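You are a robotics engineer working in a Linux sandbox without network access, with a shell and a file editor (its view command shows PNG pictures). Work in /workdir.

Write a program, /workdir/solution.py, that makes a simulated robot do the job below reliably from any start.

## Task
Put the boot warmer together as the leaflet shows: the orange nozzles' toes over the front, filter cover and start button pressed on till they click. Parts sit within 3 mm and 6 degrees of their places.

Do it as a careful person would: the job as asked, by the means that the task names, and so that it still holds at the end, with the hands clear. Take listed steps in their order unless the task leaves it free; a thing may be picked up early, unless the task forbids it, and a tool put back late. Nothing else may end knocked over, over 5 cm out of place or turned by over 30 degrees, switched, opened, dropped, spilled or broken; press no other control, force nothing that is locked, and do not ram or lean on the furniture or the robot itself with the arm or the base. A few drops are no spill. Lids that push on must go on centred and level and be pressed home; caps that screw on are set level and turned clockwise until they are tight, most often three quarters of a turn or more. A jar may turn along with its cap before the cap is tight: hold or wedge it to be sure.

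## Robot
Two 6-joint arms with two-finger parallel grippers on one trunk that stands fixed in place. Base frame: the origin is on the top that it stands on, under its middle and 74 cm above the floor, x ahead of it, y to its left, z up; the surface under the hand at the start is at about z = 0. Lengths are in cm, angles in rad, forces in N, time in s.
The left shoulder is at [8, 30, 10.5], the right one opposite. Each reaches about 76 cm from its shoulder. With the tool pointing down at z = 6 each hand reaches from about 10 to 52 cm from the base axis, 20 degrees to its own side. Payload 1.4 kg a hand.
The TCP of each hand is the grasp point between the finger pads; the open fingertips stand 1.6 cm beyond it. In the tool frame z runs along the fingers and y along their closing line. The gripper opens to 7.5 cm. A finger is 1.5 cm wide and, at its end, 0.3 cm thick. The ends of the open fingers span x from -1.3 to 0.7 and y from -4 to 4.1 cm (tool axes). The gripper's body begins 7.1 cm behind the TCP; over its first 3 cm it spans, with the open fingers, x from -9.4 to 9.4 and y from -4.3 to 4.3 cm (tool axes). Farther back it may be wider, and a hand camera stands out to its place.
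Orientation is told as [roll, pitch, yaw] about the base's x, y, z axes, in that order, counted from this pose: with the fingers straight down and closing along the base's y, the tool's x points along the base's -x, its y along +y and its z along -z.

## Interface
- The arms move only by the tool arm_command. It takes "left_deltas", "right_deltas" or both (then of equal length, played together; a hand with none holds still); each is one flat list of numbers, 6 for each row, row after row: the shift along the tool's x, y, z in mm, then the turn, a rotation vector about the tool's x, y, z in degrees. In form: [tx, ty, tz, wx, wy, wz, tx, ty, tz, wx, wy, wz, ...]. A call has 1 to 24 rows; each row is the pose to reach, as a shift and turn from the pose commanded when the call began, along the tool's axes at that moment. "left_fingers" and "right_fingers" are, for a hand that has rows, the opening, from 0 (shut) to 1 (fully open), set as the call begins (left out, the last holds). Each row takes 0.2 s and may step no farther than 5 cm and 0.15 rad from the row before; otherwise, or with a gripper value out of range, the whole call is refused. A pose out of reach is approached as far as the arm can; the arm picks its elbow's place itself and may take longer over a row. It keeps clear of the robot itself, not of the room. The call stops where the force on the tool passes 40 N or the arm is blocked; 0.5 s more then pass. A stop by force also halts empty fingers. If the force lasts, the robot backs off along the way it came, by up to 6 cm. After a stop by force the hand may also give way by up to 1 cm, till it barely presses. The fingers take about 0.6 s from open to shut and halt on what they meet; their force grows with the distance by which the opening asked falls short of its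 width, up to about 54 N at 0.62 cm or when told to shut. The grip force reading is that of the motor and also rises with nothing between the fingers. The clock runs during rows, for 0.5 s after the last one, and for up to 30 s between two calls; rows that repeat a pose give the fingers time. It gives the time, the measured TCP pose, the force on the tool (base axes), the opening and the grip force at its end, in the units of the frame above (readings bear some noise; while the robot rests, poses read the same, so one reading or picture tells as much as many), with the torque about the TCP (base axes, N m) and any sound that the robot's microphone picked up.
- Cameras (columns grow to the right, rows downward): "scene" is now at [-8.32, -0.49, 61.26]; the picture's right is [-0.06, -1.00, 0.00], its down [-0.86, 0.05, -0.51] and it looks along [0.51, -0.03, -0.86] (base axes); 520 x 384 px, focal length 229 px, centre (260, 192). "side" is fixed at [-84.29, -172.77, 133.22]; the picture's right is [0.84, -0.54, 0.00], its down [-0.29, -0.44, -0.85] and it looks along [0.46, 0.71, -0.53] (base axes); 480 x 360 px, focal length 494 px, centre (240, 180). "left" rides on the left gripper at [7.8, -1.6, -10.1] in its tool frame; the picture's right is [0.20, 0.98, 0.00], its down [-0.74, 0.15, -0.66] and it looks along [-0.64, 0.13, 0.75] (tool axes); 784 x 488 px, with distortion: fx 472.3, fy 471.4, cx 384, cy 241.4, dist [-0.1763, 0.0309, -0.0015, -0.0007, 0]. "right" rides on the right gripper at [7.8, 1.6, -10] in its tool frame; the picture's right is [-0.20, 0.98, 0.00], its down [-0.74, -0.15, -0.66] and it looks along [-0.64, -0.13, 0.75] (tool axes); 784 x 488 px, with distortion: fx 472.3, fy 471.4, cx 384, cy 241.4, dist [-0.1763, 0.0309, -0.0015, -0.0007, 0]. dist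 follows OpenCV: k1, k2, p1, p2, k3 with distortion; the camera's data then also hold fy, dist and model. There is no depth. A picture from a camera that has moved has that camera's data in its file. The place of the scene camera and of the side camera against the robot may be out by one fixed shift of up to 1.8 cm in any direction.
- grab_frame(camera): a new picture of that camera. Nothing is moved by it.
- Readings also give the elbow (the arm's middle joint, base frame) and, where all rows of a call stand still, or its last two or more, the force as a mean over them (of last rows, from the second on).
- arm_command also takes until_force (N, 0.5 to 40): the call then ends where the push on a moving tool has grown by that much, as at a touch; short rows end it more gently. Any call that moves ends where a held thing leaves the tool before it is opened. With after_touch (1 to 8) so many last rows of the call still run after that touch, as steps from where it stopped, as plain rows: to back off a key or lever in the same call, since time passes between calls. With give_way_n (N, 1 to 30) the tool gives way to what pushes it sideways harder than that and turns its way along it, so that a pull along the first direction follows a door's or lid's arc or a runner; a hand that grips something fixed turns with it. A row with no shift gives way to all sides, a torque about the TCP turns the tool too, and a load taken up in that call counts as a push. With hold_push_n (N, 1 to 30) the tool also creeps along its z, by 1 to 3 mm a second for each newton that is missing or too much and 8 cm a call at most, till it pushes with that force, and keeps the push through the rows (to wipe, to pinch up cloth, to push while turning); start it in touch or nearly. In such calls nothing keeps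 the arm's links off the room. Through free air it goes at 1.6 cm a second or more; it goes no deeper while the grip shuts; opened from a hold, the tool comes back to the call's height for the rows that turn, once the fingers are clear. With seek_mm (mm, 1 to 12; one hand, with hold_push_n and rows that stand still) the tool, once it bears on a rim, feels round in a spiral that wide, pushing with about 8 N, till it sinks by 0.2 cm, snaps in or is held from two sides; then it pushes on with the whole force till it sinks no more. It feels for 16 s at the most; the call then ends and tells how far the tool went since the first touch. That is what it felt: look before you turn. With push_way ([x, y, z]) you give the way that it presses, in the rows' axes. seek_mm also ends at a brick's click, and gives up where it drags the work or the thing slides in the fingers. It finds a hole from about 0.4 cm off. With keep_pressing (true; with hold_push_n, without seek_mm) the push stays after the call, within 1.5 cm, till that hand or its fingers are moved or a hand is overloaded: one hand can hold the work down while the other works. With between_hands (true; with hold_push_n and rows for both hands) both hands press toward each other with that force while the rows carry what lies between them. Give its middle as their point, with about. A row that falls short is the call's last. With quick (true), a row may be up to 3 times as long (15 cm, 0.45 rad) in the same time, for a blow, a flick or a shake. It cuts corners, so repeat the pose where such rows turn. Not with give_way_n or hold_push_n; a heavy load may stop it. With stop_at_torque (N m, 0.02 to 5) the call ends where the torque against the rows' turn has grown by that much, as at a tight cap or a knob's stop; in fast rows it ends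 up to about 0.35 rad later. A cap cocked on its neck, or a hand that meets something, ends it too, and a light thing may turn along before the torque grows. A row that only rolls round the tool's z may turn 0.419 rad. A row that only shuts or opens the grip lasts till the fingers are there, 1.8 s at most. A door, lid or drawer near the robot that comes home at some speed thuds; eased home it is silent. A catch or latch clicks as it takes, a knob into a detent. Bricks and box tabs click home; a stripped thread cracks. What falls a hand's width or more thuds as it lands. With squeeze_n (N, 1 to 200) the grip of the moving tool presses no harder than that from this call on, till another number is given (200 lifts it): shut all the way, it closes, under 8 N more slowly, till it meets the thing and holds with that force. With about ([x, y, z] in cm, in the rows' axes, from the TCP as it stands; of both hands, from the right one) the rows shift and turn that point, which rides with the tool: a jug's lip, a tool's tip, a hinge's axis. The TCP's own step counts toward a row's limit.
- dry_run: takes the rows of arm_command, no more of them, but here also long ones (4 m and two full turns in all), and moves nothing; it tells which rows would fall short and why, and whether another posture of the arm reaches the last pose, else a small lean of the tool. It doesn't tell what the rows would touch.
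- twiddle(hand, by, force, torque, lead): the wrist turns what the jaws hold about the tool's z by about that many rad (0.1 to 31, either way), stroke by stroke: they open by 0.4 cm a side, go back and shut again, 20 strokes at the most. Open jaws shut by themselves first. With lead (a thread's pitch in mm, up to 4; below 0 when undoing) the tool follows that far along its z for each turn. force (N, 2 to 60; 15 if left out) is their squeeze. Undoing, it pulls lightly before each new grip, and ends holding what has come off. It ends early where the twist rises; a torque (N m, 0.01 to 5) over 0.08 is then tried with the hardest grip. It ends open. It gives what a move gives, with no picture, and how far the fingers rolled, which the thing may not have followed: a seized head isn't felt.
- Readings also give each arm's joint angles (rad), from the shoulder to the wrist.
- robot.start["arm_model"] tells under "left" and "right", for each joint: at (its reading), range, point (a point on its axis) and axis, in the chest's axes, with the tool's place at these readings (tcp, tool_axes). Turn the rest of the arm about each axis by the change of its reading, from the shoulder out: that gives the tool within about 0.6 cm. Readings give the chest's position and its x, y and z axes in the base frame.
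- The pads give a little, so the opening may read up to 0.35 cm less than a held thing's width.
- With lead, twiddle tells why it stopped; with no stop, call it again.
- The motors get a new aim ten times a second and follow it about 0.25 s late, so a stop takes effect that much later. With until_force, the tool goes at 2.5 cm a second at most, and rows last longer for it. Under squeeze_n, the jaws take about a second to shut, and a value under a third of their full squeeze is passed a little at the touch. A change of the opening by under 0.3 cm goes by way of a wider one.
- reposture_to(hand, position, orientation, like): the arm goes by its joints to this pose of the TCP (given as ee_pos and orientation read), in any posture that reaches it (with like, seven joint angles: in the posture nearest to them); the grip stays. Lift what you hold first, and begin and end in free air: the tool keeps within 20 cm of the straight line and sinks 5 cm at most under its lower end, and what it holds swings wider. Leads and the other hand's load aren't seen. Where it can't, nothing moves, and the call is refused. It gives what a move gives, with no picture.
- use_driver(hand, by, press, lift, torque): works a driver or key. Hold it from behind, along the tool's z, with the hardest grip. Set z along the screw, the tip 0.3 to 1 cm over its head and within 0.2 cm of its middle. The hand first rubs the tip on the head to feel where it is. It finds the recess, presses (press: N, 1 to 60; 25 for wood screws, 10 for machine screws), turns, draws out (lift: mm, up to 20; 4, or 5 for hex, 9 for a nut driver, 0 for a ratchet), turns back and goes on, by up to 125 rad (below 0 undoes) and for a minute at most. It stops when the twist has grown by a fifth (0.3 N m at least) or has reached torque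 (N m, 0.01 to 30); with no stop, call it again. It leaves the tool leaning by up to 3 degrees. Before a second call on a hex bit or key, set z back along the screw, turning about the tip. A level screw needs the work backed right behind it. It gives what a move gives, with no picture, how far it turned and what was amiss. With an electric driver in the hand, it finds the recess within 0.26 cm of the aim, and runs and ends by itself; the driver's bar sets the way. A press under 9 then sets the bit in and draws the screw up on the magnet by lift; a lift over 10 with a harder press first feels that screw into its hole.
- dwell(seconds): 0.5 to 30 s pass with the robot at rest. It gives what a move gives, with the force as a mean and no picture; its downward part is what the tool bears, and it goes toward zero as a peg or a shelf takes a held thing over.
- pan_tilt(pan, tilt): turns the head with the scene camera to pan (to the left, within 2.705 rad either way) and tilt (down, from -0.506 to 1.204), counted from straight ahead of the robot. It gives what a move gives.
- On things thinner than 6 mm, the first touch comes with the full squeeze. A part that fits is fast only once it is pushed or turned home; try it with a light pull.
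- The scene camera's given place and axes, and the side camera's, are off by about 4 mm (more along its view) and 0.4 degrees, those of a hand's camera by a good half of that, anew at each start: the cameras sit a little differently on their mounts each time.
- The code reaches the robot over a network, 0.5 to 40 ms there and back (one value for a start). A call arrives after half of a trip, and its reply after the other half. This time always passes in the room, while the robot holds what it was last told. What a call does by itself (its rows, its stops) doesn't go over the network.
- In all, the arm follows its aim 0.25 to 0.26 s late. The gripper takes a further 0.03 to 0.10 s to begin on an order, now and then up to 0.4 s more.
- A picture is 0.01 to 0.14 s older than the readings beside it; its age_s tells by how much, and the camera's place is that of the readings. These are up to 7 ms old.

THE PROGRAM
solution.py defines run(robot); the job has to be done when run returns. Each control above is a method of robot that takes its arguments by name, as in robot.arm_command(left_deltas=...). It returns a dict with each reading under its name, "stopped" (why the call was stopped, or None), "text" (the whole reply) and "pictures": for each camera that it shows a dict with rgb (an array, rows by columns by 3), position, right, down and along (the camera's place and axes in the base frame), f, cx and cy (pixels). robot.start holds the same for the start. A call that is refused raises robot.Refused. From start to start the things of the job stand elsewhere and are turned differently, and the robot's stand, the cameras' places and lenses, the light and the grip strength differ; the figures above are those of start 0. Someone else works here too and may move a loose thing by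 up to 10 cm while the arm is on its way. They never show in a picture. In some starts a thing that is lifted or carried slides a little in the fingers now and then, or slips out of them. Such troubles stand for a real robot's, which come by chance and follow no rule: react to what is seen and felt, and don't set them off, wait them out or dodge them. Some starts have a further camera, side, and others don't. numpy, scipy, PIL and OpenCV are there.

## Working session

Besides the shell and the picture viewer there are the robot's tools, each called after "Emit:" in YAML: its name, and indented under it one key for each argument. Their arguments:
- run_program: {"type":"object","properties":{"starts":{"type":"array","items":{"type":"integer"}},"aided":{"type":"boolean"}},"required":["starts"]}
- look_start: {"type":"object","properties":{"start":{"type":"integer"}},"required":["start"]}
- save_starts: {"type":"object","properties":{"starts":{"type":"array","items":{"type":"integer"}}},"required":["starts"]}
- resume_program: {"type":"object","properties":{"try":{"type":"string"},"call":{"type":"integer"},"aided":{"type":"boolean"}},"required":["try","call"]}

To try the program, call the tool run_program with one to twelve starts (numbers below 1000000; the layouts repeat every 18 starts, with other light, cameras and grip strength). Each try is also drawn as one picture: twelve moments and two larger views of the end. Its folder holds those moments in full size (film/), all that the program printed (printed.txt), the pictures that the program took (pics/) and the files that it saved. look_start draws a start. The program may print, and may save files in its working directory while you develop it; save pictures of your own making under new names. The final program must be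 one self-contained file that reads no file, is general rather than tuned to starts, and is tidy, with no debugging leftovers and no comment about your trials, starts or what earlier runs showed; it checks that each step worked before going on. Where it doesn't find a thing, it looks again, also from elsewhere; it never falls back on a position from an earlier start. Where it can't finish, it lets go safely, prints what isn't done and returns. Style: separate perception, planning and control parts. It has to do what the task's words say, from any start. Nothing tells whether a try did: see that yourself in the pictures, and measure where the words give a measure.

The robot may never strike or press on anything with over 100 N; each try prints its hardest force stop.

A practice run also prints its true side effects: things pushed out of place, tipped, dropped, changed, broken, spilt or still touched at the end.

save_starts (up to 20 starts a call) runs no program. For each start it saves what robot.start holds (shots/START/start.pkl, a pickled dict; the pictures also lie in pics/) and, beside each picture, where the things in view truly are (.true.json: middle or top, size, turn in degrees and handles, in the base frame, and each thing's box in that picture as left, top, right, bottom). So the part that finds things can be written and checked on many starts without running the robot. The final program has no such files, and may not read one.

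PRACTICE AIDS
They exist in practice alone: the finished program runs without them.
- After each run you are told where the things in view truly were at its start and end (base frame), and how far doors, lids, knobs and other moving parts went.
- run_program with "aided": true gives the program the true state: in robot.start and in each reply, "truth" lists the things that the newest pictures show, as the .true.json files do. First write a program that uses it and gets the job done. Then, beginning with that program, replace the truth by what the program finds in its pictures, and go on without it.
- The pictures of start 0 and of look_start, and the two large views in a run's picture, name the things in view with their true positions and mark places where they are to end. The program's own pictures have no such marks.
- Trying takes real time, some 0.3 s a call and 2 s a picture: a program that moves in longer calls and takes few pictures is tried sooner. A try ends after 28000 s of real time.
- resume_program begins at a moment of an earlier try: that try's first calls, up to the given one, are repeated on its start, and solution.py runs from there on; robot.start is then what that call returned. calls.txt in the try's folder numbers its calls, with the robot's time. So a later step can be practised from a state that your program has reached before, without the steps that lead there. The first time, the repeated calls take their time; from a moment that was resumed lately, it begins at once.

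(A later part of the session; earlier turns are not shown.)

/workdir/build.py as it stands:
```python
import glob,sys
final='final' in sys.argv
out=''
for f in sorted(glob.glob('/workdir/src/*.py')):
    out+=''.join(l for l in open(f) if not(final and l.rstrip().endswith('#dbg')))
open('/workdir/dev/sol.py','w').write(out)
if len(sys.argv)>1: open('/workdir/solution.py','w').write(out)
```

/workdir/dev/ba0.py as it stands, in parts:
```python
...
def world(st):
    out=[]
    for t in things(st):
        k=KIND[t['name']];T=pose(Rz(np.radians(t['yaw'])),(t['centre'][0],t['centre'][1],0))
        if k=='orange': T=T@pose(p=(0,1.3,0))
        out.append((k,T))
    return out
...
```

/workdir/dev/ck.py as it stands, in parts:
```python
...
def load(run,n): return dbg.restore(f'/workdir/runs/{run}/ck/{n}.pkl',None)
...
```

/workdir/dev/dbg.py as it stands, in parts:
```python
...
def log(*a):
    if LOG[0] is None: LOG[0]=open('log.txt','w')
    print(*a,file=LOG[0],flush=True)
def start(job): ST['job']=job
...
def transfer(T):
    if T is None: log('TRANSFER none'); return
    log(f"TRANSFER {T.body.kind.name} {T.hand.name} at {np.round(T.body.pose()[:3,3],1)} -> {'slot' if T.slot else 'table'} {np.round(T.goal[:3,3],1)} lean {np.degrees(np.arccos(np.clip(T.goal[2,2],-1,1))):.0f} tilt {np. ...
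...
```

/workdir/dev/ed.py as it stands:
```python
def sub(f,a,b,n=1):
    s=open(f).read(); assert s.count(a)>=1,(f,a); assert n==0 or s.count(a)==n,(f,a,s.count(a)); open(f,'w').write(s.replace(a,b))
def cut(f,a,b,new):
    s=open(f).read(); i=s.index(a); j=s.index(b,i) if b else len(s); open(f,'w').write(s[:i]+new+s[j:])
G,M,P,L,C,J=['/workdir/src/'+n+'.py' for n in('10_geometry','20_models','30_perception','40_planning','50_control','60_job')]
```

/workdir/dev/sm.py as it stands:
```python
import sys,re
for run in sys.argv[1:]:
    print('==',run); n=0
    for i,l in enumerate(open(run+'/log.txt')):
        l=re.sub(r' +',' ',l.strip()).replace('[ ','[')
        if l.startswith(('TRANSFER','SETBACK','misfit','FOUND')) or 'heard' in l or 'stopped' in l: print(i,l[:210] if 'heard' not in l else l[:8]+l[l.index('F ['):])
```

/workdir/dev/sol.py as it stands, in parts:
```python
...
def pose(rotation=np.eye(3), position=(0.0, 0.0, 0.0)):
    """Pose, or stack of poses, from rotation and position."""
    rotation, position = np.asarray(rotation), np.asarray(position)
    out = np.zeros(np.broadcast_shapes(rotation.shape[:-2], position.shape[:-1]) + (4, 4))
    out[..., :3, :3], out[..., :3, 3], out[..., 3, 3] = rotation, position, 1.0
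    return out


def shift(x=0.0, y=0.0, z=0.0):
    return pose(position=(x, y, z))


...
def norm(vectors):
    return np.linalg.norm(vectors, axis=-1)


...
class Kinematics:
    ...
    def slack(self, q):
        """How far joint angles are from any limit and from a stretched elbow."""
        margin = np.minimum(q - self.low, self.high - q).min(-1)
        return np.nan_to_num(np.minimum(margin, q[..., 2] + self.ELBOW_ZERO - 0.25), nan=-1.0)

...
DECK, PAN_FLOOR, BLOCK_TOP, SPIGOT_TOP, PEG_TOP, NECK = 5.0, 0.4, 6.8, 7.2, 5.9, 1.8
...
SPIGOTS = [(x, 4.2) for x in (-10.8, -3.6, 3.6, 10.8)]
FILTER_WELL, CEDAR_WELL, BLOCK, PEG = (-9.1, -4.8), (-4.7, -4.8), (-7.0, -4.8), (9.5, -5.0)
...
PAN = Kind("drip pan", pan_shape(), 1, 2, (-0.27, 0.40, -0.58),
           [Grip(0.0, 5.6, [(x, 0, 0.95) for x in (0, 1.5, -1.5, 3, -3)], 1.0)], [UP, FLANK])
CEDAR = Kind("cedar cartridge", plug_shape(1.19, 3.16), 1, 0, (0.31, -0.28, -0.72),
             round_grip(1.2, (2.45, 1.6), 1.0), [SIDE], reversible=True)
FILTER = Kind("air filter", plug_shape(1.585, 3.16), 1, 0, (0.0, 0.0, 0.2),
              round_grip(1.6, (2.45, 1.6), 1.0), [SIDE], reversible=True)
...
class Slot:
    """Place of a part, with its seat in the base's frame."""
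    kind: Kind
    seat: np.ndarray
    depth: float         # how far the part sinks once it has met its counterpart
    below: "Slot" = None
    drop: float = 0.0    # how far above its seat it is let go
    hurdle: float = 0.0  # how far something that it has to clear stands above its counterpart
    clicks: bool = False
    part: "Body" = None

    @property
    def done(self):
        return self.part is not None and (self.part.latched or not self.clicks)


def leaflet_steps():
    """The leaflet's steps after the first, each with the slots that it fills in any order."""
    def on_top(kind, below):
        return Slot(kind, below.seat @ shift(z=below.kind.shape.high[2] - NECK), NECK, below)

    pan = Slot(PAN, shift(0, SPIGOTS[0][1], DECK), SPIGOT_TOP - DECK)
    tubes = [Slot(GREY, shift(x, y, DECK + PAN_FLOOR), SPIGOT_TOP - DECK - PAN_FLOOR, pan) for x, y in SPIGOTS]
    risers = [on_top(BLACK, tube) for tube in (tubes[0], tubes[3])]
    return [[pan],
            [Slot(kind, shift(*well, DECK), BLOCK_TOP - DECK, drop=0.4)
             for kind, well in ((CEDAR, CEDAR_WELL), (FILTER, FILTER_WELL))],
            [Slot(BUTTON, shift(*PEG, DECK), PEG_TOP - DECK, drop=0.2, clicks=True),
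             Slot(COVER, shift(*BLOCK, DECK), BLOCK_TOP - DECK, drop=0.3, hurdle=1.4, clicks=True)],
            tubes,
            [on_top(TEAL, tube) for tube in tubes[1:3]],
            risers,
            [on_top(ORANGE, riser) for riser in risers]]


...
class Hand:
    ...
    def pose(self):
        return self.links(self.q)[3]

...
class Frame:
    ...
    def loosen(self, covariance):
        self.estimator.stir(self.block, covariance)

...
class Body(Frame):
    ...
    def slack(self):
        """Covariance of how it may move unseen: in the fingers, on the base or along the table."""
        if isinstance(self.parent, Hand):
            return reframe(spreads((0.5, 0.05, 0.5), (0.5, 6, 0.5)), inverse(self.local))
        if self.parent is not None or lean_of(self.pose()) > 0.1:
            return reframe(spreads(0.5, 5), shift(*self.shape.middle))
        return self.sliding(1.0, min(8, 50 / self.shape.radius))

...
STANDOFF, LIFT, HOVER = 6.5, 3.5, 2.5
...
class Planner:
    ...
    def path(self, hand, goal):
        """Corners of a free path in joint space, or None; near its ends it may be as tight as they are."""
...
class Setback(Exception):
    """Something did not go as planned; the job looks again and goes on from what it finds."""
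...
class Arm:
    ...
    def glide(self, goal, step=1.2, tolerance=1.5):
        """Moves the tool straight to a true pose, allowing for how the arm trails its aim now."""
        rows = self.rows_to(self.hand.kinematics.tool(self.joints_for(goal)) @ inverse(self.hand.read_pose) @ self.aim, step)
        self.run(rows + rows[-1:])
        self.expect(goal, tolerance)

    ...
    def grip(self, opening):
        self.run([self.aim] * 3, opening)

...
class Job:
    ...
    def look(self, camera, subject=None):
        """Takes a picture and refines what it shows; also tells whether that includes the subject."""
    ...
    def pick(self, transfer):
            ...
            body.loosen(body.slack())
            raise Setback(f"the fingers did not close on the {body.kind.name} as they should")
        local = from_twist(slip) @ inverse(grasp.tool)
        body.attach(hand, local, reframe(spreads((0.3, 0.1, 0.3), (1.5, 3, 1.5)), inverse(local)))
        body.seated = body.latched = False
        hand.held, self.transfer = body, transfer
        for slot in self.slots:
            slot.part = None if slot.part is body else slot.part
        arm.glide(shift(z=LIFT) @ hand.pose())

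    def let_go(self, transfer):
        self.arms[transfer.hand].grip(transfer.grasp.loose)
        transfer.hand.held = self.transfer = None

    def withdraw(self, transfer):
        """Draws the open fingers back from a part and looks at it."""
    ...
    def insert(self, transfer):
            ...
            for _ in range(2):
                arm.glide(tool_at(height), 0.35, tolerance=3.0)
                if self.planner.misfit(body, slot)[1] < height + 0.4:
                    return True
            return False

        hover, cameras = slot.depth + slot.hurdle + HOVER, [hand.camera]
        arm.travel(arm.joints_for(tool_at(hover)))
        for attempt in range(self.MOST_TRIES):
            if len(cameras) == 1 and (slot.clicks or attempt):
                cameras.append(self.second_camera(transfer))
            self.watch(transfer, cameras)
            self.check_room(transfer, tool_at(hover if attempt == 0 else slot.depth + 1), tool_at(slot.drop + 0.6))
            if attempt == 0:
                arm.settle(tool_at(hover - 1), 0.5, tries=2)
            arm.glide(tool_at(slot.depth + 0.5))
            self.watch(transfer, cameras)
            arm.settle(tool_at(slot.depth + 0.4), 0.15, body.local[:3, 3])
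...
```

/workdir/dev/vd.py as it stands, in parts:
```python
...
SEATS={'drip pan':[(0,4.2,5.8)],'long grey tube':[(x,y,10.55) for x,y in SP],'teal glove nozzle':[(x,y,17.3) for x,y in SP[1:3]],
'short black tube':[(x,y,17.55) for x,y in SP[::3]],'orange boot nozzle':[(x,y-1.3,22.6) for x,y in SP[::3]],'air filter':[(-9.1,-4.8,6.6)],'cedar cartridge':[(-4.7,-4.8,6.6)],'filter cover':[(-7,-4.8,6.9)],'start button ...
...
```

```bash
cd /workdir/dev; cat > t_off.py <<'EOF'
import sys,pickle,numpy as np,glob
from scipy.optimize import least_squares
from vd import SEATS
SEATS['orange boot nozzle']=[(x,4.2-1.28,22.6) for x in(-10.8,10.8)]
KN={'long grey tube':'grey tube','short black tube':'black tube','orange boot nozzle':'orange nozzle','teal glove nozzle':'teal nozzle'}
def R(a): return np.array([[np.cos(a),-np.sin(a)],[np.sin(a),np.cos(a)]])
def looks(run):
    f=open(run+'/looks.pkl','rb'); L=[]
    while True:
        try: L.append(pickle.load(f))
        except EOFError: return L
rows=[]
for run in sys.argv[1:]:
    L=looks(run); T=[d for d in L if d['cam']=='scene'][-1]['truth']
    b=[t for t in T if t['name']=='boot warmer base'][0]
    def offs(p,names):
        o=[]
        for n in names:
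            for s in SEATS[n]:
                w=b['centre'][:2]+p[:2]+R(np.radians(b['yaw']+p[2]))@s[:2]
                c=[np.array(t['centre'][:2])-w for t in T if t['name']==n]
                if c: o.append((n,w,min(c,key=np.linalg.norm)))
        return o
    W={'start button':1/.04,'filter cover':1/.07,'air filter':1/.08,'cedar cartridge':1/.08,'drip pan':1/.08,'long grey tube':1/.1}
    p=least_squares(lambda p:np.r_[np.concatenate([e*W[n] for n,w,e in offs(p,W)]),p/[.03,.03,.3]],np.zeros(3),bounds=([-.05,-.05,-.5],[.05,.05,.5])).x
    out=[]
    for n,w,e in offs(p,KN):
        # last look while held near that seat
        last=None
        for d in L:
            if d['cam']=='scene': continue
            h=d['hands'][d['cam']=='right']; tool=h[3]
            for k,P,lost in d['bodies']:
                if k==KN[n] and np.linalg.norm(P[:2,3]-w)<2 and np.linalg.norm(P[:2,3]-tool[:2,3])<2.5 and 3<P[2,3] and abs(P[2,3]-tool[2,3])<7 and h[2]<4.2: last=d,P,tool
        if last is None: continue
        d,P,tool=last; B=[x for k,x,_ in d['bodies'] if k=='base'][0]
        loc=(np.linalg.inv(B)@P)[:2,3]; est=B[:2,:2]@(loc-min([(x,4.2) for x in(-10.8,-3.6,3.6,10.8)],key=lambda s:np.linalg.norm(loc-s)))
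        y=tool[:2,1]/np.linalg.norm(tool[:2,1]); A=np.array([[y[1],-y[0]],y])
        rows.append((n,A@e,A@est)); out.append(f"{KN[n][0]}{d['cam'][0]}{np.round(A@e*10,1)}/{np.round(A@est*10,1)}".replace(' ',',').replace('[,','[').replace(',,',','))
    print(run[-3:],*[o for o in out if o[0] in 'bo'])
for n in KN:
    e=np.array([r[1] for r in rows if r[0]==n]); s=np.array([r[2] for r in rows if r[0]==n])
    print(n,len(e),'true mean',e.mean(0).round(2),'sd',e.std(0).round(2),'max',np.linalg.norm(e,axis=1).max().round(2),'| est mean',s.mean(0).round(2),'sd',s.std(0).round(2),'| true-est',(e-s).mean(0).round(2),(e-s).std(0).round(2))
EOF
python3 t_off.py ../runs/016* ../runs/018*
```

```text
124 br[-0.9,-0.3]/[-1.6,-0.5] br[-0.8,-0.8]/[0.5,-0.1] or[-1.1,-0.5]/[-0.2,-0.2] or[-0.1,-1.,]/[0.2,-0.4]
126 br[-0.2,-0.5]/[0.4,0.8] bl[0.3,-0.6]/[1.3,0.7] ol[0.9,-0.2]/[1.5,0.3]
128 bl[-0.6,0.9]/[-1.5,-0.6] br[0.3,-0.,]/[0.4,-0.1]
129 br[0.5,-0.4]/[0.9,-1.2] bl[-0.8,0.1]/[0.4,-1.8] or[2.,-0.9]/[1.8,-1.6] or[1.8,0.9]/[1.3,0.7]
130 bl[0.5,0.1]/[1.4,-0.7] br[0.2,-0.2]/[1.7,1.1] ol[1.3,-0.2]/[2.1,-1.1] or[0.1,-0.3]/[1.5,-0.,]
131 bl[0.9,-1.,]/[-0.2,-1.,] br[0.5,0.1]/[-0.2,-0.1] ol[0.4,0.5]/[-1.4,0.4]
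127 bl[1.1,0.6]/[2.9,-0.3] bl[0.5,0.5]/[0.2,-0.3] or[0.7,-0.8]/[1.6,-1.,]
135 bl[0.9,0.6]/[1.1,-0.,] br[1.9,-0.3]/[3.6,-0.7] or[0.8,-0.5]/[1.,-0.] or[1.7,-0.5]/[1.8,-0.2]
137 bl[-0.3,-0.2]/[-0.,-1.3] br[0.9,-0.,]/[0.8,0.4] ol[0.4,0.3]/[1.8,0.7] or[0.7,0.2]/[1.5,1.2]
138 bl[0.6,-0.3]/[0.7,0.3] bl[1.2,-0.3]/[0.5,-0.6] ol[1.4,-0.5]/[0.2,-0.8] ol[2.,0.5]/[0.2,0.4]
139 bl[-0.3,0.,]/[-0.2,0.5] br[1.,-0.4]/[1.5,0.4] ol[0.6,0.2]/[0.8,0.8] or[0.9,0.2]/[1.6,0.4]
141 br[2.,0.1]/[2.,0.] br[1.2,0.,]/[0.6,0.6] ol[2.8,-0.7]/[0.7,1.,] or[1.9,-0.7]/[1.5,0.7]
142 br[-0.,,0.5]/[2.,0.] br[0.1,0.1]/[0.7,0.2] or[-0.2,0.4]/[-0.5,-0.2] or[-1.1,-0.,]/[-0.6,-0.,]
143 br[1.,-0.5]/[-0.8,0.,] bl[-0.9,-0.3]/[-0.2,0.3] ol[0.1,-0.5]/[0.3,-0.4]
long grey tube 56 true mean [ 0.02 -0.01] sd [0.05 0.05] max 0.16 | est mean [-0.03 -0.01] sd [0.06 0.05] | true-est [ 0.05 -0.  ] [0.07 0.04]
short black tube 28 true mean [ 0.04 -0.01] sd [0.08 0.04] max 0.2 | est mean [ 0.07 -0.01] sd [0.11 0.07] | true-est [-0.03  0.  ] [0.09 0.08]
orange boot nozzle 22 true mean [ 0.08 -0.02] sd [0.1  0.05] max 0.28 | est mean [0.08 0.  ] sd [0.09 0.07] | true-est [-0.   -0.02] [0.1  0.06]
teal glove nozzle 28 true mean [ 0.04 -0.02] sd [0.06 0.07] max 0.18 | est mean [ 0.   -0.01] sd [0.05 0.07] | true-est [ 0.04 -0.01] [0.05 0.04]
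```

```bash
cd /workdir; n=$(grep -n "TRANSFER black" runs/018_start135/log.txt | tail -1 | cut -d: -f1); sed -n "$n,+32p" runs/018_start135/log.txt | sed 's/  */ /g' | cut -c1-170 | sed -E 's/(LOOK [0-9]+ [a-z]+) .*\| err/\1/'; n=$(grep -n "TRANSFER orange" runs/018_start141/log.txt | tail -1 | cut -d: -f1); sed -n "$n,+32p" runs/018_start141/log.txt | sed 's/  */ /g' | cut -c1-170 | sed -E 's/(LOOK [0-9]+ [a-z]+) .*\| err/\1/'
```

```text
TRANSFER black tube left at [39.9 22.9 -0. ] -> slot [38.9 1. 13.9] lean 0 tilt 30 wide 6.2 cost 0.1 real 628s
#334 546 l n14 [36.85 23.47 9.21] lag [0.15 0.13 0.09] [-0.4 -0.6 0. ] F [-1 0 0] o6.2 g0 {'fingers': 0.82} 
#335 LOOK 109 left base[ 0.08 -0.05 -0.16]t0/0.0
#336 548 l n5 [38.42 22.97 5.79] lag [0.06 0.04 0.16] [-0.2 -0.2 0.5] F [-1 0 1] o6.2 g0 
#337 LOOK 110 left base[ 0.07 -0.06 -0.16]t0/0.0
#338 550 l n4 [39.82 22.82 3.57] lag [ 0.09 -0.01 0.2 ] [-0. -0.1 0.2] F [-6 0 0] o6.2 g0 
#339 552 l n3 [39.88 22.78 3.57] lag [ 0.14 -0.06 0.21] [ 0. -0.4 0.1] F [-1 0 0] o3.88 g32 {'n': 40, 'fingers': 0.0} 
#340 553 l n4 [39.52 22.91 6.55] lag [-0.23 0.07 -0.32] [0.2 0.7 0.2] F [ 1 0 -2] o3.88 g32 
#341 556 l n11 [38.84 0.92 21.74] lag [-0.06 -0.08 -0. ] [-0. -0. 0.1] F [-8 8 -9] o3.88 g32 
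#342 LOOK 111 left base:1.00/0.0 pan:0.99/0.1 black:0.90/0.8 grey:0.77/0.4 grey:0.91/0.2 teal:0.95/0.8 grey:0.99/0.1 teal:0.98/0.9 grey:0.82/0.3 black:0.93/0.8 orang:0.91
#343 558 l n2 [38.85 1.1 20.31] lag [-0.06 -0. -0.48] [0.6 1.1 0.3] F [ 3 -3 2] o3.88 g33 
#344 559 l n2 [38.93 1.03 19.89] lag [-0.09 0.02 -0.28] [0.4 0.6 0.1] F [ 2 -2 2] o3.88 g32 
#345 LOOK 112 left base:1.00/0.0 pan:0.98/0.2 black:0.91/0.8 grey:0.75/0.3 grey:0.94/0.2 teal:0.95/0.6 grey:0.92/0.2 teal:0.99/0.9 grey:0.84/0.3 black:0.93/0.8 orang:0.92
#346 560 l n2 [38.89 1.08 19.67] lag [-0.06 0.04 -0.27] [ 0.4 0.3 -0.3] F [-1 0 0] o3.88 g33 
#347 562 l n5 [38.9 1.07 18.39] lag [-0.13 0.06 -0.34] [ 0.6 0.5 -0.2] F [ 3 -1 1] o3.88 g32 
#348 563 l n5 [39.03 1.03 17.5 ] lag [-0.06 0.04 -0.16] [0.6 0.6 0. ] F [ 3 -4 4] o3.88 g32 
#349 LOOK 113 left base:0.98/0.0 pan:0.98/0.2 black:0.86/0.8 grey:0.90/0.2 grey:0.97/0.3 teal:0.96/0.3 grey:0.96/0.2 teal:0.98/0.7 grey:0.91/0.3 black:0.92/0.7 orang:0.89
 misfit black tube 0.11 0.03 0.3
#350 565 l n3 [39. 1.02 17.5 ] lag [-0.04 0.07 -0.17] [0.6 0.6 0. ] F [ 3 -3 2] o5.28 g0 {'fingers': 0.7} 
#351 567 l n7 [36.88 3.16 22.91] lag [ 0.11 -0.11 -0.37] [0.3 0.3 0.2] F [ 0 0 -1] o5.28 g0 
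#352 LOOK 114 left base:0.97/0.0 pan:0.99/0.2 grey:0.89/0.1 black:0.87/0.9 grey:0.94/0.2 teal:0.96/0.6 grey:0.95/0.2 grey:0.84/0.3 teal:0.97/0.8 black:0.96/0.9 orang:0.93
CHECKPOINT 352
#353 572 l n17 [33.88 43.31 37.96] lag [-0.16 -0.09 -0.05] [ 0. 0.4 -0.2] F [0 0 1] o5.28 g0 
#354 LOOK 115 scene base:0.88/0.3 pan:0.71/0.7 cover:0.97/1.0 grey:0.92/0.4 grey:0.93/0.4 grey:0.91/0.4 grey:0.80/0.4 black:0.87/1.0 black:0.80/1.0 teal:0.91/1.0 orang:0.
TRANSFER orange nozzle right at [ 35.7 -38.5 0. ] -> slot [ 38.7 -20.5 19.4] lean 0 tilt 40 wide 5.7 cost 0.3 real 660s
#355 575 r n11 [ 30.92 -39.2 10.29] lag [-0.01 -0.2 0.02] [-0.3 -0.4 -0.3] F [1 0 3] o5.76 g0 {'fingers': 0.76} 
#356 LOOK 116 right base[ 0.15 0.01 -0.16]t0/0.0
#357 577 r n5 [ 33.22 -38.61 7.27] lag [-0.04 -0.05 0.14] [ 0.3 -0.3 0.2] F [0 0 1] o5.76 g0 
#358 LOOK 117 right base[ 0.16 0.02 -0.16]t0/0.0
#359 579 r n4 [ 35.02 -38.59 5.21] lag [ 0.07 -0.11 0.11] [ 0.1 -0.3 0.1] F [-1 0 2] o5.76 g0 
#360 581 r n3 [ 34.99 -38.6 5.1 ] lag [ 0.04 -0.13 -0. ] [ 0.1 -0. 0. ] F [-1 0 0] o3.52 g33 {'n': 40, 'fingers': 0.0} 
#361 582 r n4 [ 34.87 -38.5 8.18] lag [-0.1 -0.04 -0.43] [0.4 0.5 0.1] F [ 0 -1 -2] o3.52 g33 
#362 586 r n13 [ 38.16 -20.44 28.79] lag [-0.06 0.05 -0.11] [-0.2 0.3 -0.3] F [2 1 2] o3.52 g33 
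TRANSFER orange nozzle left at [18.7 -2.5 0. ] -> slot [38.9 -3.2 19.4] lean 0 tilt 60 wide 5.7 cost 1.2 real 818s
#427 709 l n20 [15.66 3.09 8.52] lag [0.15 0.1 0.12] [ 0.2 -0.1 0. ] F [1 0 0] o5.73 g0 {'fingers': 0.76} 
#428 LOOK 130 left base:0.74/0.4 pan:0.87/0.4 orang:0.78/0.8 cover:0.89/0.8 grey:0.96/0.4 grey:0.98/0.2 black:0.47/0.1 grey:0.96/0.5 teal:0.78/0.4 orang:0.89/0.7 air:0.86
#429 712 l n5 [17.04 -0.01 6.12] lag [-0.04 0.07 -0.1 ] [-0.1 -0. 0.1] F [0 1 1] o5.73 g0 
#430 LOOK 131 left base:0.68/0.5 pan:0.81/0.2 orang:0.79/0.9 cover:0.79/0.4 grey:0.92/0.3 grey:0.88/0.1 grey:0.79/0.3 teal:0.83/0.3 orang:0.92/0.7 black:0.79/0.5 butto:0.
#431 714 l n3 [18.19 -1.36 4.94] lag [-0.02 0.34 -0.24] [0.3 0.1 0.1] F [-2 1 0] o5.73 g0 
#432 715 l n2 [18.15 -1.68 5.19] lag [ 0.11 0.31 -0.22] [0.4 0. 0.3] F [-2 1 4] o5.73 g0 
#433 716 l n2 [17.98 -1.78 5.21] lag [ 0.07 0.18 -0.18] [0.4 0. 0.2] F [0 1 0] o5.73 g0 
#434 716 l n2 [18.02 -1.76 5.21] lag [ 0.07 0.07 -0.14] [0.3 0. 0.3] F [ 1 -1 -1] o5.73 g0 
#435 718 l n3 [17.98 -1.74 5.17] lag [ 0.03 0.09 -0.19] [ 0.3 0.2 -0.2] F [0 0 1] o3.51 g35 {'n': 40, 'fingers': 0.0} 
#436 720 l n4 [18. -1.63 8.49] lag [ 0.03 0.19 -0.36] [ 0.6 0.3 -0.2] F [ 0 0 -2] o3.51 g35 
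#437 724 l n16 [38.13 -3.6 28.89] lag [-0.21 -0.42 0.01] [-0.2 0.1 -0.7] F [-2 7 -6] o3.51 g34 
#438 LOOK 132 left base[ 0.19 -0.07 -0.16]t0/0.0 orang[ 0.02 -0.2 0.07]t0/0.2
#439 725 l n2 [38.46 -3.15 27.09] lag [-0.05 -0.39 -0.63] [ 0.8 0.8 -0.5] F [-3 8 -7] o3.51 g34 
#440 726 l n2 [38.38 -3.03 27.08] lag [ 0.01 -0.24 -0.44] [ 0.6 0.9 -0.4] F [ 2 -7 5] o3.51 g35 
#441 LOOK 133 left base[ 0.19 -0.07 -0.16]t0/0.0 orang[ 0.07 -0.09 0.04]t0/0.1
#442 728 l n2 [38.24 -3.12 26.58] lag [-0.04 -0.21 -0.52] [ 0.8 1. -0.1] F [ 2 -2 2] o3.51 g34 
#443 728 l n2 [38.39 -3.22 26.86] lag [ 0.03 -0.24 -0.45] [ 0.4 0.6 -0. ] F [ 0 -1 0] o3.51 g34 
#444 730 l n5 [38.26 -3.13 25.68] lag [-0.03 -0.18 -0.41] [ 0.3 0.4 -0.3] F [ 1 -3 0] o3.51 g35 
#445 731 l n5 [38.42 -3.16 25.51] lag [ 0.07 -0.12 0.59] [-0.6 -0.6 -0.1] F [ 1 -2 2] o3.51 g35 
#446 733 l n4 [38.4 -3.02 24.71] lag [0.16 0.03 0.81] [-1.1 -1.3 0.4] F [-3 8 -4] o3.51 g35 
#447 LOOK 134 left base[ 0.24 -0.12 -0.16]t0/0.0 orang[ 0.04 -0.15 0.03]t1/1.3
 misfit orange nozzle 0.12 0.30 1.7
#448 734 l n3 [38.34 -3.12 24.61] lag [ 0.08 -0.05 0.65] [-1. -1.1 0.2] F [0 0 0] o4.82 g0 {'fingers': 0.64} 
#449 736 l n7 [32.64 -3.33 26.89] lag [ 0.04 -0.14 -0.23] [-0.1 0.1 -0. ] F [0 2 0] o4.82 g0 
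#450 LOOK 135 left base[ 0.17 -0.18 -0.16]t0/0.0
CHECKPOINT 450
#451 739 l n8 [28.51 -3.24 29.77] lag [0.19 0.09 0.11] [-0.4 0.2 -0.2] F [ 1 2 -1] o4.82 g0 
#452 743 l n17 [33.51 43.22 40.29] lag [ 0.06 -0.18 -0.05] [-0. 0.2 0.4] F [2 0 2] o4.82 g0 
#453 LOOK 136 scene base:0.91/0.3 pan:0.81/0.7 cover:0.82/1.0 grey:0.92/0.4 grey:0.89/0.4 grey:0.94/0.4 orang:0.84/1.0 grey:0.91/0.4 orang:0.86/1.0 black:0.97/0.4 black:0
```

```bash
cd /workdir; grep -H -B3 "left the tool" runs/0*/log.txt | grep -v SETBACK | sed 's/  */ /g' | cut -c1-220 | head -40; grep -H SETBACK runs/01[2-8]*/log.txt | sed 's/runs.//; s/.log.txt:SETBACK//' | cut -c1-100 | sort | uniq -c | sort -k2 | head -70
```

```text
runs/016_start130/log.txt-#25 LOOK 8 left pan:0.97/0.5 base:0.83/0.0 teal:0.94/1.0 black:0.99/0.1 | err base[ 0.03 -0.06 -0.15]t0/0.1
runs/016_start130/log.txt-#26 62 l n4 [39.21 27.97 1.86] lag [ 0.05 -0.02 0.24] [-0.1 0. 0.1] F [1 0 0] o6.71 g0 
runs/016_start130/log.txt-#27 64 l n3 [39.23 27.98 1.86] lag [ 0.07 -0.01 0.23] [-0.1 -0.2 0. ] F [1 0 1] o5.57 g39 {'n': 40, 'fingers': 0.0} 
runs/016_start130/log.txt:#28 66 l n4 [39.13 27.92 5.02] lag [0. 0. 0.] [0. 0. 0.] F [-1 0 -2] o1.58 g0 stopped in row 4 (left hand): the held thing left the tool; the commanded pose is now the measured one {'stopped in 
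      1 012_start19 the orange nozzle has not stayed in its place
     68 013_start100 the cedar cartridge is not where it was
      1 013_start103 the drip pan is not where it should be
      1 013_start103 the left arm cannot reach that far
      1 013_start104 the fingers did not close on the start button as they should
      1 013_start104 the grey tube is not where it was
      5 013_start104 the grey tube or its place has shifted
      1 015_start100 the orange nozzle has moved
      1 015_start104 the right arm was held up
      1 015_start104 the start button or its place has shifted
      1 015_start116 the black tube has moved
     11 015_start124 the right arm finds no free path
      9 016_start124 the right arm was held up
      1 016_start130 the left arm was held up
      1 016_start130 the left arm was stopped in row 4 (left hand): the held thing left the tool; the comman
      1 018_start127 the drip pan has moved
      1 018_start142 the black tube has moved
```

```bash
cd /workdir/dev; cat > t_slip.py <<'EOF'
import sys,pickle,numpy as np
from scipy.spatial.transform import Rotation as Rot
from t_off import looks
inv=np.linalg.inv
for run in sys.argv[1:]:
    L=looks(run); out=[]; prev=None
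    for d in L:
        if d['cam']=='scene': continue
        h=d['hands'][d['cam']=='right']; tool=h[3]
        c=[(np.linalg.norm(P[:3,3]+P[:3,2]*2-tool[:3,3]),i) for i,(k,P,l) in enumerate(d['bodies']) if k not in('base','leaflet')]
        i=min(c)[1]; k,P,l=d['bodies'][i]
        held=h[2]<6.6 and P[2,3]>3
        if held and prev is not None and prev[1]==d['cam']:
            pd=prev[0]; P0=pd['bodies'][i][1]; t0=pd['hands'][d['cam']=='right'][3]
            if P0[2,3]<1 and np.linalg.norm(P0[:2,3]-t0[:2,3])<5:
                a=inv(t0@np.array([[1,0,0,0],[0,1,0,0],[0,0,1,2.5],[0,0,0,1.]]))@P0; b=inv(tool)@P
                dp=b[:3,3]-a[:3,3]; ang=np.degrees(np.arccos(np.clip(a[:3,2]@b[:3,2],-1,1)))
                if np.linalg.norm(dp)>0.55 or ang>3.5: out.append(f"{k}#{d['call']} {np.round(dp,1)} {ang:.0f}deg")
        prev=d,d['cam']
    print(run[-3:],out)
EOF
sed -i 's/^rows=\[\]/rows=[]\nif __name__!="__main__": sys.argv=sys.argv; ARG=[]\nelse: ARG=sys.argv[1:]/; s/^for run in sys.argv\[1:\]:/for run in ARG:/; s/^for n in KN:/for n in KN if ARG else []:/' t_off.py; python3 t_slip.py ../runs/015* ../runs/016* ../runs/018*
```

```text
100 ['cedar cartridge#75 [-0.6  0.2 -0.1] 1deg', 'black tube#360 [ 0.3 -0.  -0.5] 1deg', 'orange nozzle#398 [ 0.2 -0.3 -0.5] 1deg']
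104 []
116 ['orange nozzle#346 [ 0.   0.  -0.6] 1deg']
124 ['start button#143 [-0.1 -0.4 -0.7] 0deg', 'filter cover#185 [ 0.1 -0.1 -0.5] 0deg', 'grey tube#532 [ 0.2  0.1 -0.5] 1deg']
124 ['grey tube#225 [-0.5 -0.2  0.2] 2deg']
126 ['cedar cartridge#53 [-0.2  0.1 -0.7] 3deg', 'filter cover#95 [-0.   0.1 -0.6] 1deg', 'black tube#293 [-0.5 -0.2 -0.2] 3deg']
128 ['start button#127 [ 0.5  0.  -0.3] 1deg', 'black tube#311 [0.6 0.1 0.2] 6deg']
129 []
130 ['black tube#407 [ 0.8  0.1 -0. ] 1deg']
131 ['filter cover#158 [ 0.4 -0.2 -0.4] 0deg', 'grey tube#226 [ 0.5 -0.1 -0.3] 1deg', 'teal nozzle#315 [ 0.6  0.  -0.1] 1deg', 'orange nozzle#418 [ 0.2 -0.2  0.4] 4deg', 'orange nozzle#439 [ 0.4 -0.2 -0.5] 1deg', 'orange nozzle#456 [0.4 0.1 0.2] 5deg']
127 ['drip pan#37 [ 0.4 -0.4 -0.1] 1deg', 'black tube#359 [ 0.6  0.1 -0.1] 0deg']
135 ['filter cover#98 [-0.  -0.  -0.7] 1deg', 'grey tube#212 [-0.1  0.3 -0.5] 1deg']
137 ['filter cover#95 [ 0.1  0.3 -0.6] 1deg', 'grey tube#166 [-0.4 -0.  -0.6] 1deg', 'grey tube#189 [-0.4 -0.  -0.5] 0deg', 'teal nozzle#272 [-0.2  0.  -0.5] 1deg', 'orange nozzle#339 [ 0.7  0.1 -0.4] 0deg', 'orange nozzle#378 [ 0.8 -0.2 -0. ] 1deg']
138 ['teal nozzle#274 [ 0.5  0.3 -0.2] 1deg']
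139 ['drip pan#31 [-0.4 -0.  -0.1] 18deg', 'air filter#55 [-0.3  0.2 -0.5] 2deg', 'cedar cartridge#75 [-0.   0.2  0. ] 4deg', 'grey tube#189 [-0.2  0.1 -0.6] 0deg', 'orange nozzle#417 [ 0.3  0.5 -0.3] 0deg']
141 ['drip pan#32 [-0.2 -0.6  0. ] 1deg', 'grey tube#241 [-0.2 -0.1  0.1] 4deg', 'orange nozzle#392 [ 0.8 -0.1 -0.2] 1deg']
142 ['start button#98 [ 0.1 -0.1 -0.6] 1deg', 'filter cover#124 [-0.3 -0.4 -0.7] 0deg', 'orange nozzle#379 [-0.6  0.1 -0.1] 2deg']
143 ['cedar cartridge#73 [-0.5 -0.3 -0.3] 1deg', 'filter cover#96 [ 0.4 -0.1 -0.4] 1deg', 'grey tube#216 [-0.2 -0.1 -0.5] 0deg', 'teal nozzle#280 [-0.   0.5 -0.3] 1deg']
```

```bash
cd /workdir/dev; python3 - <<'EOF'
from ed import *
sub(M,"""    drop: float = 0.0    # how far above its seat it is let go
""","""    drop: float = 0.4    # how far above its seat it is let go
""")
sub(M,"pan = Slot(PAN, shift(0, SPIGOTS[0][1], DECK), SPIGOT_TOP - DECK)","pan = Slot(PAN, shift(0, SPIGOTS[0][1], DECK), SPIGOT_TOP - DECK, drop=0.0)")
sub(M,"""            [Slot(kind, shift(*well, DECK), BLOCK_TOP - DECK, drop=0.4)
             for kind, well in ((CEDAR, CEDAR_WELL), (FILTER, FILTER_WELL))],
""","""            [Slot(kind, shift(*well, DECK), BLOCK_TOP - DECK) for kind, well in ((CEDAR, CEDAR_WELL), (FILTER, FILTER_WELL))],
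""")
sub(J,"""        arm.glide(shift(z=LIFT) @ hand.pose())

    def let_go""","""        arm.glide(shift(z=LIFT) @ hand.pose())
        dbg.fault(self, "lift", transfer)  #dbg
        body.loosen(0.1 * body.slack())
        if not self.look(hand.camera, body)[1] and body.lost:
            raise Setback(f"the {body.kind.name} has not come up with the fingers")

    def let_go""")
sub(J,"""        for attempt in range(self.MOST_TRIES):
""","""        dbg.fault(self, "hover", transfer)  #dbg
        for attempt in range(self.MOST_TRIES):
""")
EOF
cat >> dbg.py <<'EOF'

# ---- fault injection (practice only): dev/faults.json = {"lift": p, "hover": p, "kinds": [...], "most": n}
import json
FAULT=dict(done=set(),rng=None,n=0)
def fault(job,stage,transfer):
    if not os.path.exists('/workdir/dev/faults.json'): return
    cfg=json.load(open('/workdir/dev/faults.json')); body=transfer.body
    if FAULT['rng'] is None: FAULT['rng']=np.random.default_rng(int(abs(job.robot.start['left_ee_pos'][0]*1000+job.robot.start['right_ee_pos'][2]*100))+cfg.get('seed',0))
    rng=FAULT['rng']; key=(stage,job.world.bodies.index(body))
    if key in FAULT['done'] or FAULT['n']>=cfg.get('most',99) or cfg.get('kinds') and body.kind.name not in cfg['kinds']: return
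    FAULT['done'].add(key)
    if rng.random()>cfg.get(stage,0): return
    FAULT['n']+=1; arm=job.arms[transfer.hand]; H=transfer.hand; g=G
    up,tilt=(rng.uniform(*cfg.get('up',(1,5))),rng.uniform(*cfg.get('tilt',(5,35)))) if stage=='lift' else (1.0,rng.uniform(0,10))
    side=np.r_[rng.normal(0,cfg.get('side',2),2),0] if stage=='hover' else np.zeros(3)
    log(f'FAULT {stage} {body.kind.name} up {up:.1f} tilt {tilt:.0f}'); print(f'FAULT {stage} {body.kind.name}.')
    arm.glide(g['shift'](z=up)@H.pose()); arm.glide(g['shift'](*side)@H.pose()@g['turn']('y',np.radians(tilt)))
    H.held=None; arm.grip(min(7.5,H.opening+0.8)); H.held=body
    if stage=='lift': arm.glide(g['shift'](z=cfg.get('after',2))@H.pose())
    raise g['Setback']('fault injected')
EOF
sed -i "s/l.startswith(('TRANSFER'/l.startswith(('FAULT','TRANSFER'/" sm.py
echo '{"lift":0.3,"hover":0,"most":5}' > faults.json; cd ..; python3 build.py dev
```

```text
(no output)
```

Emit:
run_program:
  starts: [144,146,149,151]
  aided: true

```text
start 144: the program ran to its end; ended at 814 s after 529 calls; force stops 0; side effects: none; picture: runs/019_start144/film.png
truly, at the start (base frame, cm): boot warmer base middle [32.5, -10.4, 3.6], turned -169.0 degrees; drip pan middle [35.4, 7.9, 0.8], turned -3.0 degrees; long grey tube middle [45.7, 22.8, 5.2], turned 136.0 degrees; long grey tube middle [7.7, 14.9, 5.2], turned -146.0 degrees; long grey tube middle [17.3, -38.9, 5.2], turned 23.0 degrees; long grey tube middle [50.1, -42.5, 5.2], turned -57.0 degrees; short black tube middle [25.3, 36.1, 3.7], turned -178.0 degrees; orange boot nozzle middle [23.5, 16.8, 3.2], turned -104.0 degrees; teal glove nozzle middle [37.9, 19.4, 3.4], turned -91.0 degrees; short black tube middle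 [22.8, -28.9, 3.7], turned -133.0 degrees; orange boot nozzle middle [29.6, -44.0, 3.2], turned -95.0 degrees; teal glove nozzle middle [35.8, -37.5, 3.4], turned -76.0 degrees; air filter middle [30.3, -28.5, 1.6], turned -110.0 degrees; cedar cartridge middle [49.7, -34.7, 1.6], turned -58.0 degrees; filter cover middle [40.5, -51.3, 1.9], turned 95.0 degrees; start button middle [23.7, 23.0, 0.9], turned -87.0 degrees
truly, at the end (base frame, cm): boot warmer base middle [32.5, -10.4, 3.6], turned -169.0 degrees; drip pan middle [33.4, -14.5, 5.8], turned 11.0 degrees; long grey tube middle [29.8, -15.2, 10.6], turned 94.0 degrees; long grey tube middle [36.9, -13.8, 10.6], turned 151.0 degrees; long grey tube middle [22.7, -16.6, 10.6], turned 136.0 degrees; long grey tube middle [44.0, -12.4, 10.6], turned -27.0 degrees; short black tube middle [22.7, -16.7, 17.6], turned 77.0 degrees; orange boot nozzle middle [22.5, -15.4, 22.6], turned -169.0 degrees; teal glove nozzle middle [36.9, -13.9, 17.3], turned -113.0 degrees; short black tube middle [44.0, -12.3, 17.6], turned -108.0 degrees; orange boot nozzle middle [43.8, -11.0, 22.6], turned -167.0 degrees; teal glove nozzle middle [29.8, -15.2, 17.3], turned -57.0 degrees; air filter middle [40.5, -3.8, 6.6], turned -68.0 degrees; cedar cartridge middle [36.1, -4.8, 6.6], turned 11.0 degrees; filter cover middle [38.4, -4.3, 6.9], turned -168.0 degrees; start button middle [22.2, -7.4, 5.9], turned 143.0 degrees
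FAULT lift drip pan.
Setback: the right arm cannot reach that far.
Setback: the left arm was held up.
FAULT lift grey tube.
Setback: fault injected.
The grey tube has fallen.
FAULT lift teal nozzle.
Setback: the right arm cannot reach that far.
FAULT lift teal nozzle.
Setback: fault injected.
The teal nozzle has fallen.
The boot warmer is put together.

start 146: the program ran to its end; ended at 870 s after 450 calls; force stops 0; side effects: none; picture: runs/019_start146/film.png
truly, at the start (base frame, cm): boot warmer base middle [16.3, 1.2, 3.6], turned -85.0 degrees; drip pan middle [35.0, 1.0, 0.8], turned 84.0 degrees; long grey tube middle [46.9, 5.9, 5.2], turned -43.0 degrees; long grey tube middle [20.4, 24.0, 5.2], turned 67.0 degrees; long grey tube middle [20.7, -20.1, 5.2], turned 155.0 degrees; long grey tube middle [40.5, -52.1, 5.2], turned -28.0 degrees; short black tube middle [36.8, 40.9, 3.7], turned 125.0 degrees; orange boot nozzle middle [29.5, 23.4, 3.2], turned -83.0 degrees; teal glove nozzle middle [37.7, 33.0, 3.4], turned 122.0 degrees; short black tube middle [55.8, -32.8, 3.7], turned 13.0 degrees; orange boot nozzle middle [37.9, -32.5, 3.2], turned -76.0 degrees; teal glove nozzle middle [40.2, -20.8, 3.4], turned -115.0 degrees; air filter middle [30.1, -32.0, 1.6], turned -81.0 degrees; cedar cartridge middle [25.6, -41.8, 1.6], turned 73.0 degrees; filter cover middle [34.9, -42.4, 1.9], turned -87.0 degrees; start button middle [22.4, 32.2, 0.9], turned -85.0 degrees
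truly, at the end (base frame, cm): boot warmer base middle [16.3, 1.2, 3.6], turned -85.0 degrees; drip pan middle [20.5, 1.6, 5.8], turned 95.0 degrees; long grey tube middle [20.7, -2.1, 10.6], turned -74.0 degrees; long grey tube middle [19.5, 12.3, 10.6], turned -2.0 degrees; long grey tube middle [20.1, 5.1, 10.6], turned -151.0 degrees; long grey tube middle [21.4, -9.2, 10.6], turned -166.0 degrees; short black tube middle [33.2, -21.0, 3.7], turned 36.0 degrees; orange boot nozzle middle [29.5, 23.4, 3.2], turned -83.0 degrees; teal glove nozzle middle [20.1, 5.1, 17.3], turned -151.0 degrees; short black tube middle [55.8, -32.8, 3.7], turned 13.0 degrees; orange boot nozzle middle [37.9, -32.5, 3.2], turned -76.0 degrees; teal glove nozzle middle [46.0, -19.1, 1.8], turned -66.0 degrees; air filter middle [10.8, 9.9, 6.6], turned 6.0 degrees; cedar cartridge middle [11.1, 5.5, 6.6], turned 178.0 degrees; filter cover middle [10.9, 7.8, 6.9], turned 95.0 degrees; start button middle [12.1, -8.7, 5.9], turned 158.0 degrees
FAULT lift drip pan.
Setback: the right arm cannot reach that far.
FAULT lift grey tube.
Setback: fault injected.
The grey tube has fallen.
FAULT lift teal nozzle.
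Setback: fault injected.
The teal nozzle has fallen.
FAULT lift teal nozzle.
Setback: fault injected.
The teal nozzle has fallen.
Setback: the teal nozzle has not come up with the fingers.
Setback: the teal nozzle has not come up with the fingers.
Setback: the teal nozzle is not where it was.
Setback: the teal nozzle is not where it was.
Setback: the teal nozzle is not where it was.
Cannot go on: there is no way to take the teal nozzle to its place.
Not done: teal nozzle, black tube, black tube, orange nozzle, orange nozzle.

start 149: the program ran to its end; ended at 1082 s after 551 calls; force stops 0; side effects: none; picture: runs/019_start149/film.png
truly, at the start (base frame, cm): boot warmer base middle [28.0, -20.6, 3.6], turned 7.0 degrees; drip pan middle [37.6, -4.7, 0.8], turned 4.0 degrees; long grey tube middle [44.4, 6.6, 5.2], turned -19.0 degrees; long grey tube middle [15.0, 10.7, 5.2], turned -37.0 degrees; long grey tube middle [17.1, -40.5, 5.2], turned 160.0 degrees; long grey tube middle [32.4, -38.0, 5.2], turned 163.0 degrees; short black tube middle [14.3, -2.7, 3.7], turned 164.0 degrees; orange boot nozzle middle [27.9, 6.8, 3.2], turned -88.0 degrees; teal glove nozzle middle [39.1, 15.3, 3.4], turned -94.0 degrees; short black tube middle [44.0, -35.6, 3.7], turned -25.0 degrees; orange boot nozzle middle [38.0, -55.7, 3.2], turned 105.0 degrees; teal glove nozzle middle [40.5, -45.2, 3.4], turned -119.0 degrees; air filter middle [30.0, -50.2, 1.6], turned -65.0 degrees; cedar cartridge middle [57.0, -55.1, 1.6], turned -108.0 degrees; filter cover middle [20.5, -64.4, 1.9], turned -37.0 degrees; start button middle [30.4, 15.3, 0.9], turned -21.0 degrees
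truly, at the end (base frame, cm): boot warmer base middle [36.2, -21.5, 3.6], turned 8.0 degrees; drip pan middle [35.7, -17.4, 5.8], turned 8.0 degrees; long grey tube middle [25.0, -18.8, 10.6], turned -47.0 degrees; long grey tube middle [46.4, -15.9, 10.6], turned -86.0 degrees; long grey tube middle [39.2, -16.8, 10.6], turned -158.0 degrees; long grey tube middle [32.2, -17.9, 10.6], turned -159.0 degrees; short black tube middle [46.5, -15.8, 17.6], turned 79.0 degrees; orange boot nozzle middle [25.1, -20.1, 22.6], turned 7.0 degrees; teal glove nozzle middle [32.2, -17.8, 17.3], turned -163.0 degrees; short black tube middle [25.0, -18.9, 17.6], turned -1.0 degrees; orange boot nozzle middle [46.7, -17.1, 22.6], turned 8.0 degrees; teal glove nozzle middle [39.2, -16.8, 17.3], turned -72.0 degrees; air filter middle [27.9, -27.5, 6.6], turned 6.0 degrees; cedar cartridge middle [32.3, -26.8, 6.6], turned -93.0 degrees; filter cover middle [30.0, -27.2, 6.9], turned 8.0 degrees; start button middle [46.3, -25.2, 5.9], turned -72.0 degrees
FAULT lift drip pan.
Setback: fault injected.
The drip pan has fallen.
Setback: the cedar cartridge has moved.
FAULT lift air filter.
Setback: fault injected.
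The air filter has fallen.
FAULT lift grey tube.
Setback: the right arm cannot reach that far.
FAULT lift grey tube.
Setback: fault injected.
The grey tube has fallen.
FAULT lift grey tube.
Setback: the right arm cannot reach that far.
The boot warmer is put together.

start 151: the program ran to its end; ended at 994 s after 573 calls; force stops 0; side effects: none; picture: runs/019_start151/film.png
truly, at the start (base frame, cm): boot warmer base middle [35.8, 5.6, 3.6], turned -90.0 degrees; drip pan middle [37.6, 28.8, 0.8], turned 0.0 degrees; long grey tube middle [11.6, 12.7, 5.2], turned -112.0 degrees; long grey tube middle [25.9, 49.6, 5.2], turned -22.0 degrees; long grey tube middle [18.2, 3.5, 5.2], turned -48.0 degrees; long grey tube middle [10.7, -5.8, 5.2], turned -57.0 degrees; short black tube middle [46.0, 44.2, 3.7], turned 9.0 degrees; orange boot nozzle middle [17.6, 34.7, 3.2], turned -98.0 degrees; teal glove nozzle middle [45.6, 38.2, 3.4], turned -93.0 degrees; short black tube middle [49.1, -18.2, 3.7], turned 51.0 degrees; orange boot nozzle middle [29.8, -22.6, 3.2], turned -30.0 degrees; teal glove nozzle middle [40.2, -18.3, 3.4], turned 130.0 degrees; air filter middle [19.1, -15.8, 1.6], turned -73.0 degrees; cedar cartridge middle [21.5, -28.4, 1.6], turned 90.0 degrees; filter cover middle [37.7, -37.7, 1.9], turned -93.0 degrees; start button middle [33.5, 41.5, 0.9], turned 3.0 degrees
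truly, at the end (base frame, cm): boot warmer base middle [35.8, 5.6, 3.6], turned -90.0 degrees; drip pan middle [40.0, 5.5, 5.8], turned -90.0 degrees; long grey tube middle [40.0, 9.1, 10.6], turned -109.0 degrees; long grey tube middle [40.0, 2.0, 10.6], turned -74.0 degrees; long grey tube middle [40.0, 16.3, 10.6], turned -5.0 degrees; long grey tube middle [40.0, -5.2, 10.6], turned -134.0 degrees; short black tube middle [40.1, 16.4, 17.6], turned -21.0 degrees; orange boot nozzle middle [38.7, -5.2, 22.6], turned -90.0 degrees; teal glove nozzle middle [40.0, 9.2, 17.3], turned 173.0 degrees; short black tube middle [40.0, -5.2, 17.6], turned 72.0 degrees; orange boot nozzle middle [38.8, 16.4, 22.6], turned -91.0 degrees; teal glove nozzle middle [40.0, 1.9, 17.3], turned -154.0 degrees; air filter middle [30.9, 14.7, 6.6], turned -12.0 degrees; cedar cartridge middle [31.0, 10.3, 6.6], turned 179.0 degrees; filter cover middle [31.0, 12.6, 6.9], turned -90.0 degrees; start button middle [30.8, -3.9, 5.9], turned -77.0 degrees
FAULT lift filter cover.
Setback: fault injected.
The filter cover has fallen.
Setback: the filter cover has not come up with the fingers.
FAULT lift grey tube.
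Setback: fault injected.
The grey tube has fallen.
FAULT lift grey tube.
Setback: the left arm cannot reach that far.
The grey tube has fallen.
Setback: the left arm was held up.
Setback: the left arm was held up.
Setback: the left arm was held up.
The boot warmer is put together.
```

```bash
cd /workdir; python3 dev/vd.py runs/019* | cut -c1-110; python3 dev/sm.py runs/019_start146 | grep -v misfit | tail -32 | cut -c1-200
```

```text
runs/019_start144 OK  xy 0.24 z 0.05 toes [2.0, 0.0]  | FAULT lift drip pan. Setback: the right arm cannot rea
runs/019_start146 BAD xy 36.01 z 19.40 toes [2.0, 9.0] ['teal glove nozzle [-7.15 -0.07  0.  ] t0', 'short bla
runs/019_start149 OK  xy 0.21 z 0.05 toes [-1.0, 0.0]  | FAULT lift drip pan. Setback: fault injected. The dri
runs/019_start151 OK  xy 0.10 z 0.05 toes [-1.0, 0.0]  | FAULT lift filter cover. Setback: fault injected. The
365 SETBACK the teal nozzle has not come up with the fingers
370 FOUND MISSING ['black tube']
373 FOUND MISSING ['black tube']
376 FOUND MISSING ['black tube']
379 FOUND MISSING ['black tube']
382 FOUND MISSING ['black tube']
385 FOUND teal[37. 40.7 10.8]t0 MISSING ['black tube']
388 FOUND MISSING ['black tube']
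391 FOUND MISSING ['black tube']
393 TRANSFER teal nozzle left at [37. 40.7 7.4] -> table [45. 0. 0.] lean 0 tilt 50 wide 6.2 cost 6.0 real 837s
405 FOUND teal[45. -0.1 3.4]t0 black[44.9 -0. 3.6]t0 MISSING []
406 TRANSFER teal nozzle right at [45. -0.1 -0. ] -> slot [20.3 5.1 14.3] lean 0 tilt 30 wide 6.2 cost 0.2 real 876s
417 SETBACK the teal nozzle has not come up with the fingers
422 FOUND MISSING ['black tube']
425 FOUND MISSING ['black tube']
428 FOUND MISSING ['black tube']
431 FOUND MISSING ['black tube']
434 FOUND MISSING ['black tube']
438 FOUND MISSING ['black tube']
440 TRANSFER teal nozzle right at [44.7 -0.1 6.7] -> table [33. -21. 0.] lean 0 tilt 30 wide 6.2 cost 6.0 real 1006s
452 FOUND teal[33.4 -21.1 3.4]t0 teal[46.1 -19.2 1.8]t99 black[7. -23.5 2. ]t90 MISSING []
453 TRANSFER teal nozzle right at [33.4 -21.1 0. ] -> slot [20.2 5.1 14.3] lean 0 tilt 50 wide 6.2 cost 1.1 real 1033s
456 SETBACK the teal nozzle is not where it was
460 FOUND teal[33.5 -21.1 3.4]t0 teal[46.1 -19.2 1.8]t99 MISSING []
468 TRANSFER teal nozzle right at [33.3 -21. 0. ] -> slot [20.2 5.1 14.3] lean 0 tilt 30 wide 6.2 cost 2.5 real 1069s
472 SETBACK the teal nozzle is not where it was
476 FOUND teal[33.4 -21.1 3.4]t0 teal[46.1 -19.2 1.8]t99 MISSING []
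484 TRANSFER teal nozzle left at [33.3 -21.1 -0. ] -> slot [20.2 5.1 14.3] lean 0 tilt 50 wide 6.2 cost 2.9 real 1109s
489 SETBACK the teal nozzle is not where it was
494 FOUND teal[32.5 32.9 1.9]t102 MISSING []
495 TRANSFER teal nozzle left at [35.9 33. 2.6] -> table [30.2 39.1 2. ] lean 90 tilt 60 wide 6.2 cost 7.5 real 1157s
516 TRANSFER teal nozzle left at [29.8 39.3 2.4] -> slot [20.3 5.1 14.3] lean 0 tilt 70 wide 6.2 cost 3.8 real 1219s
```

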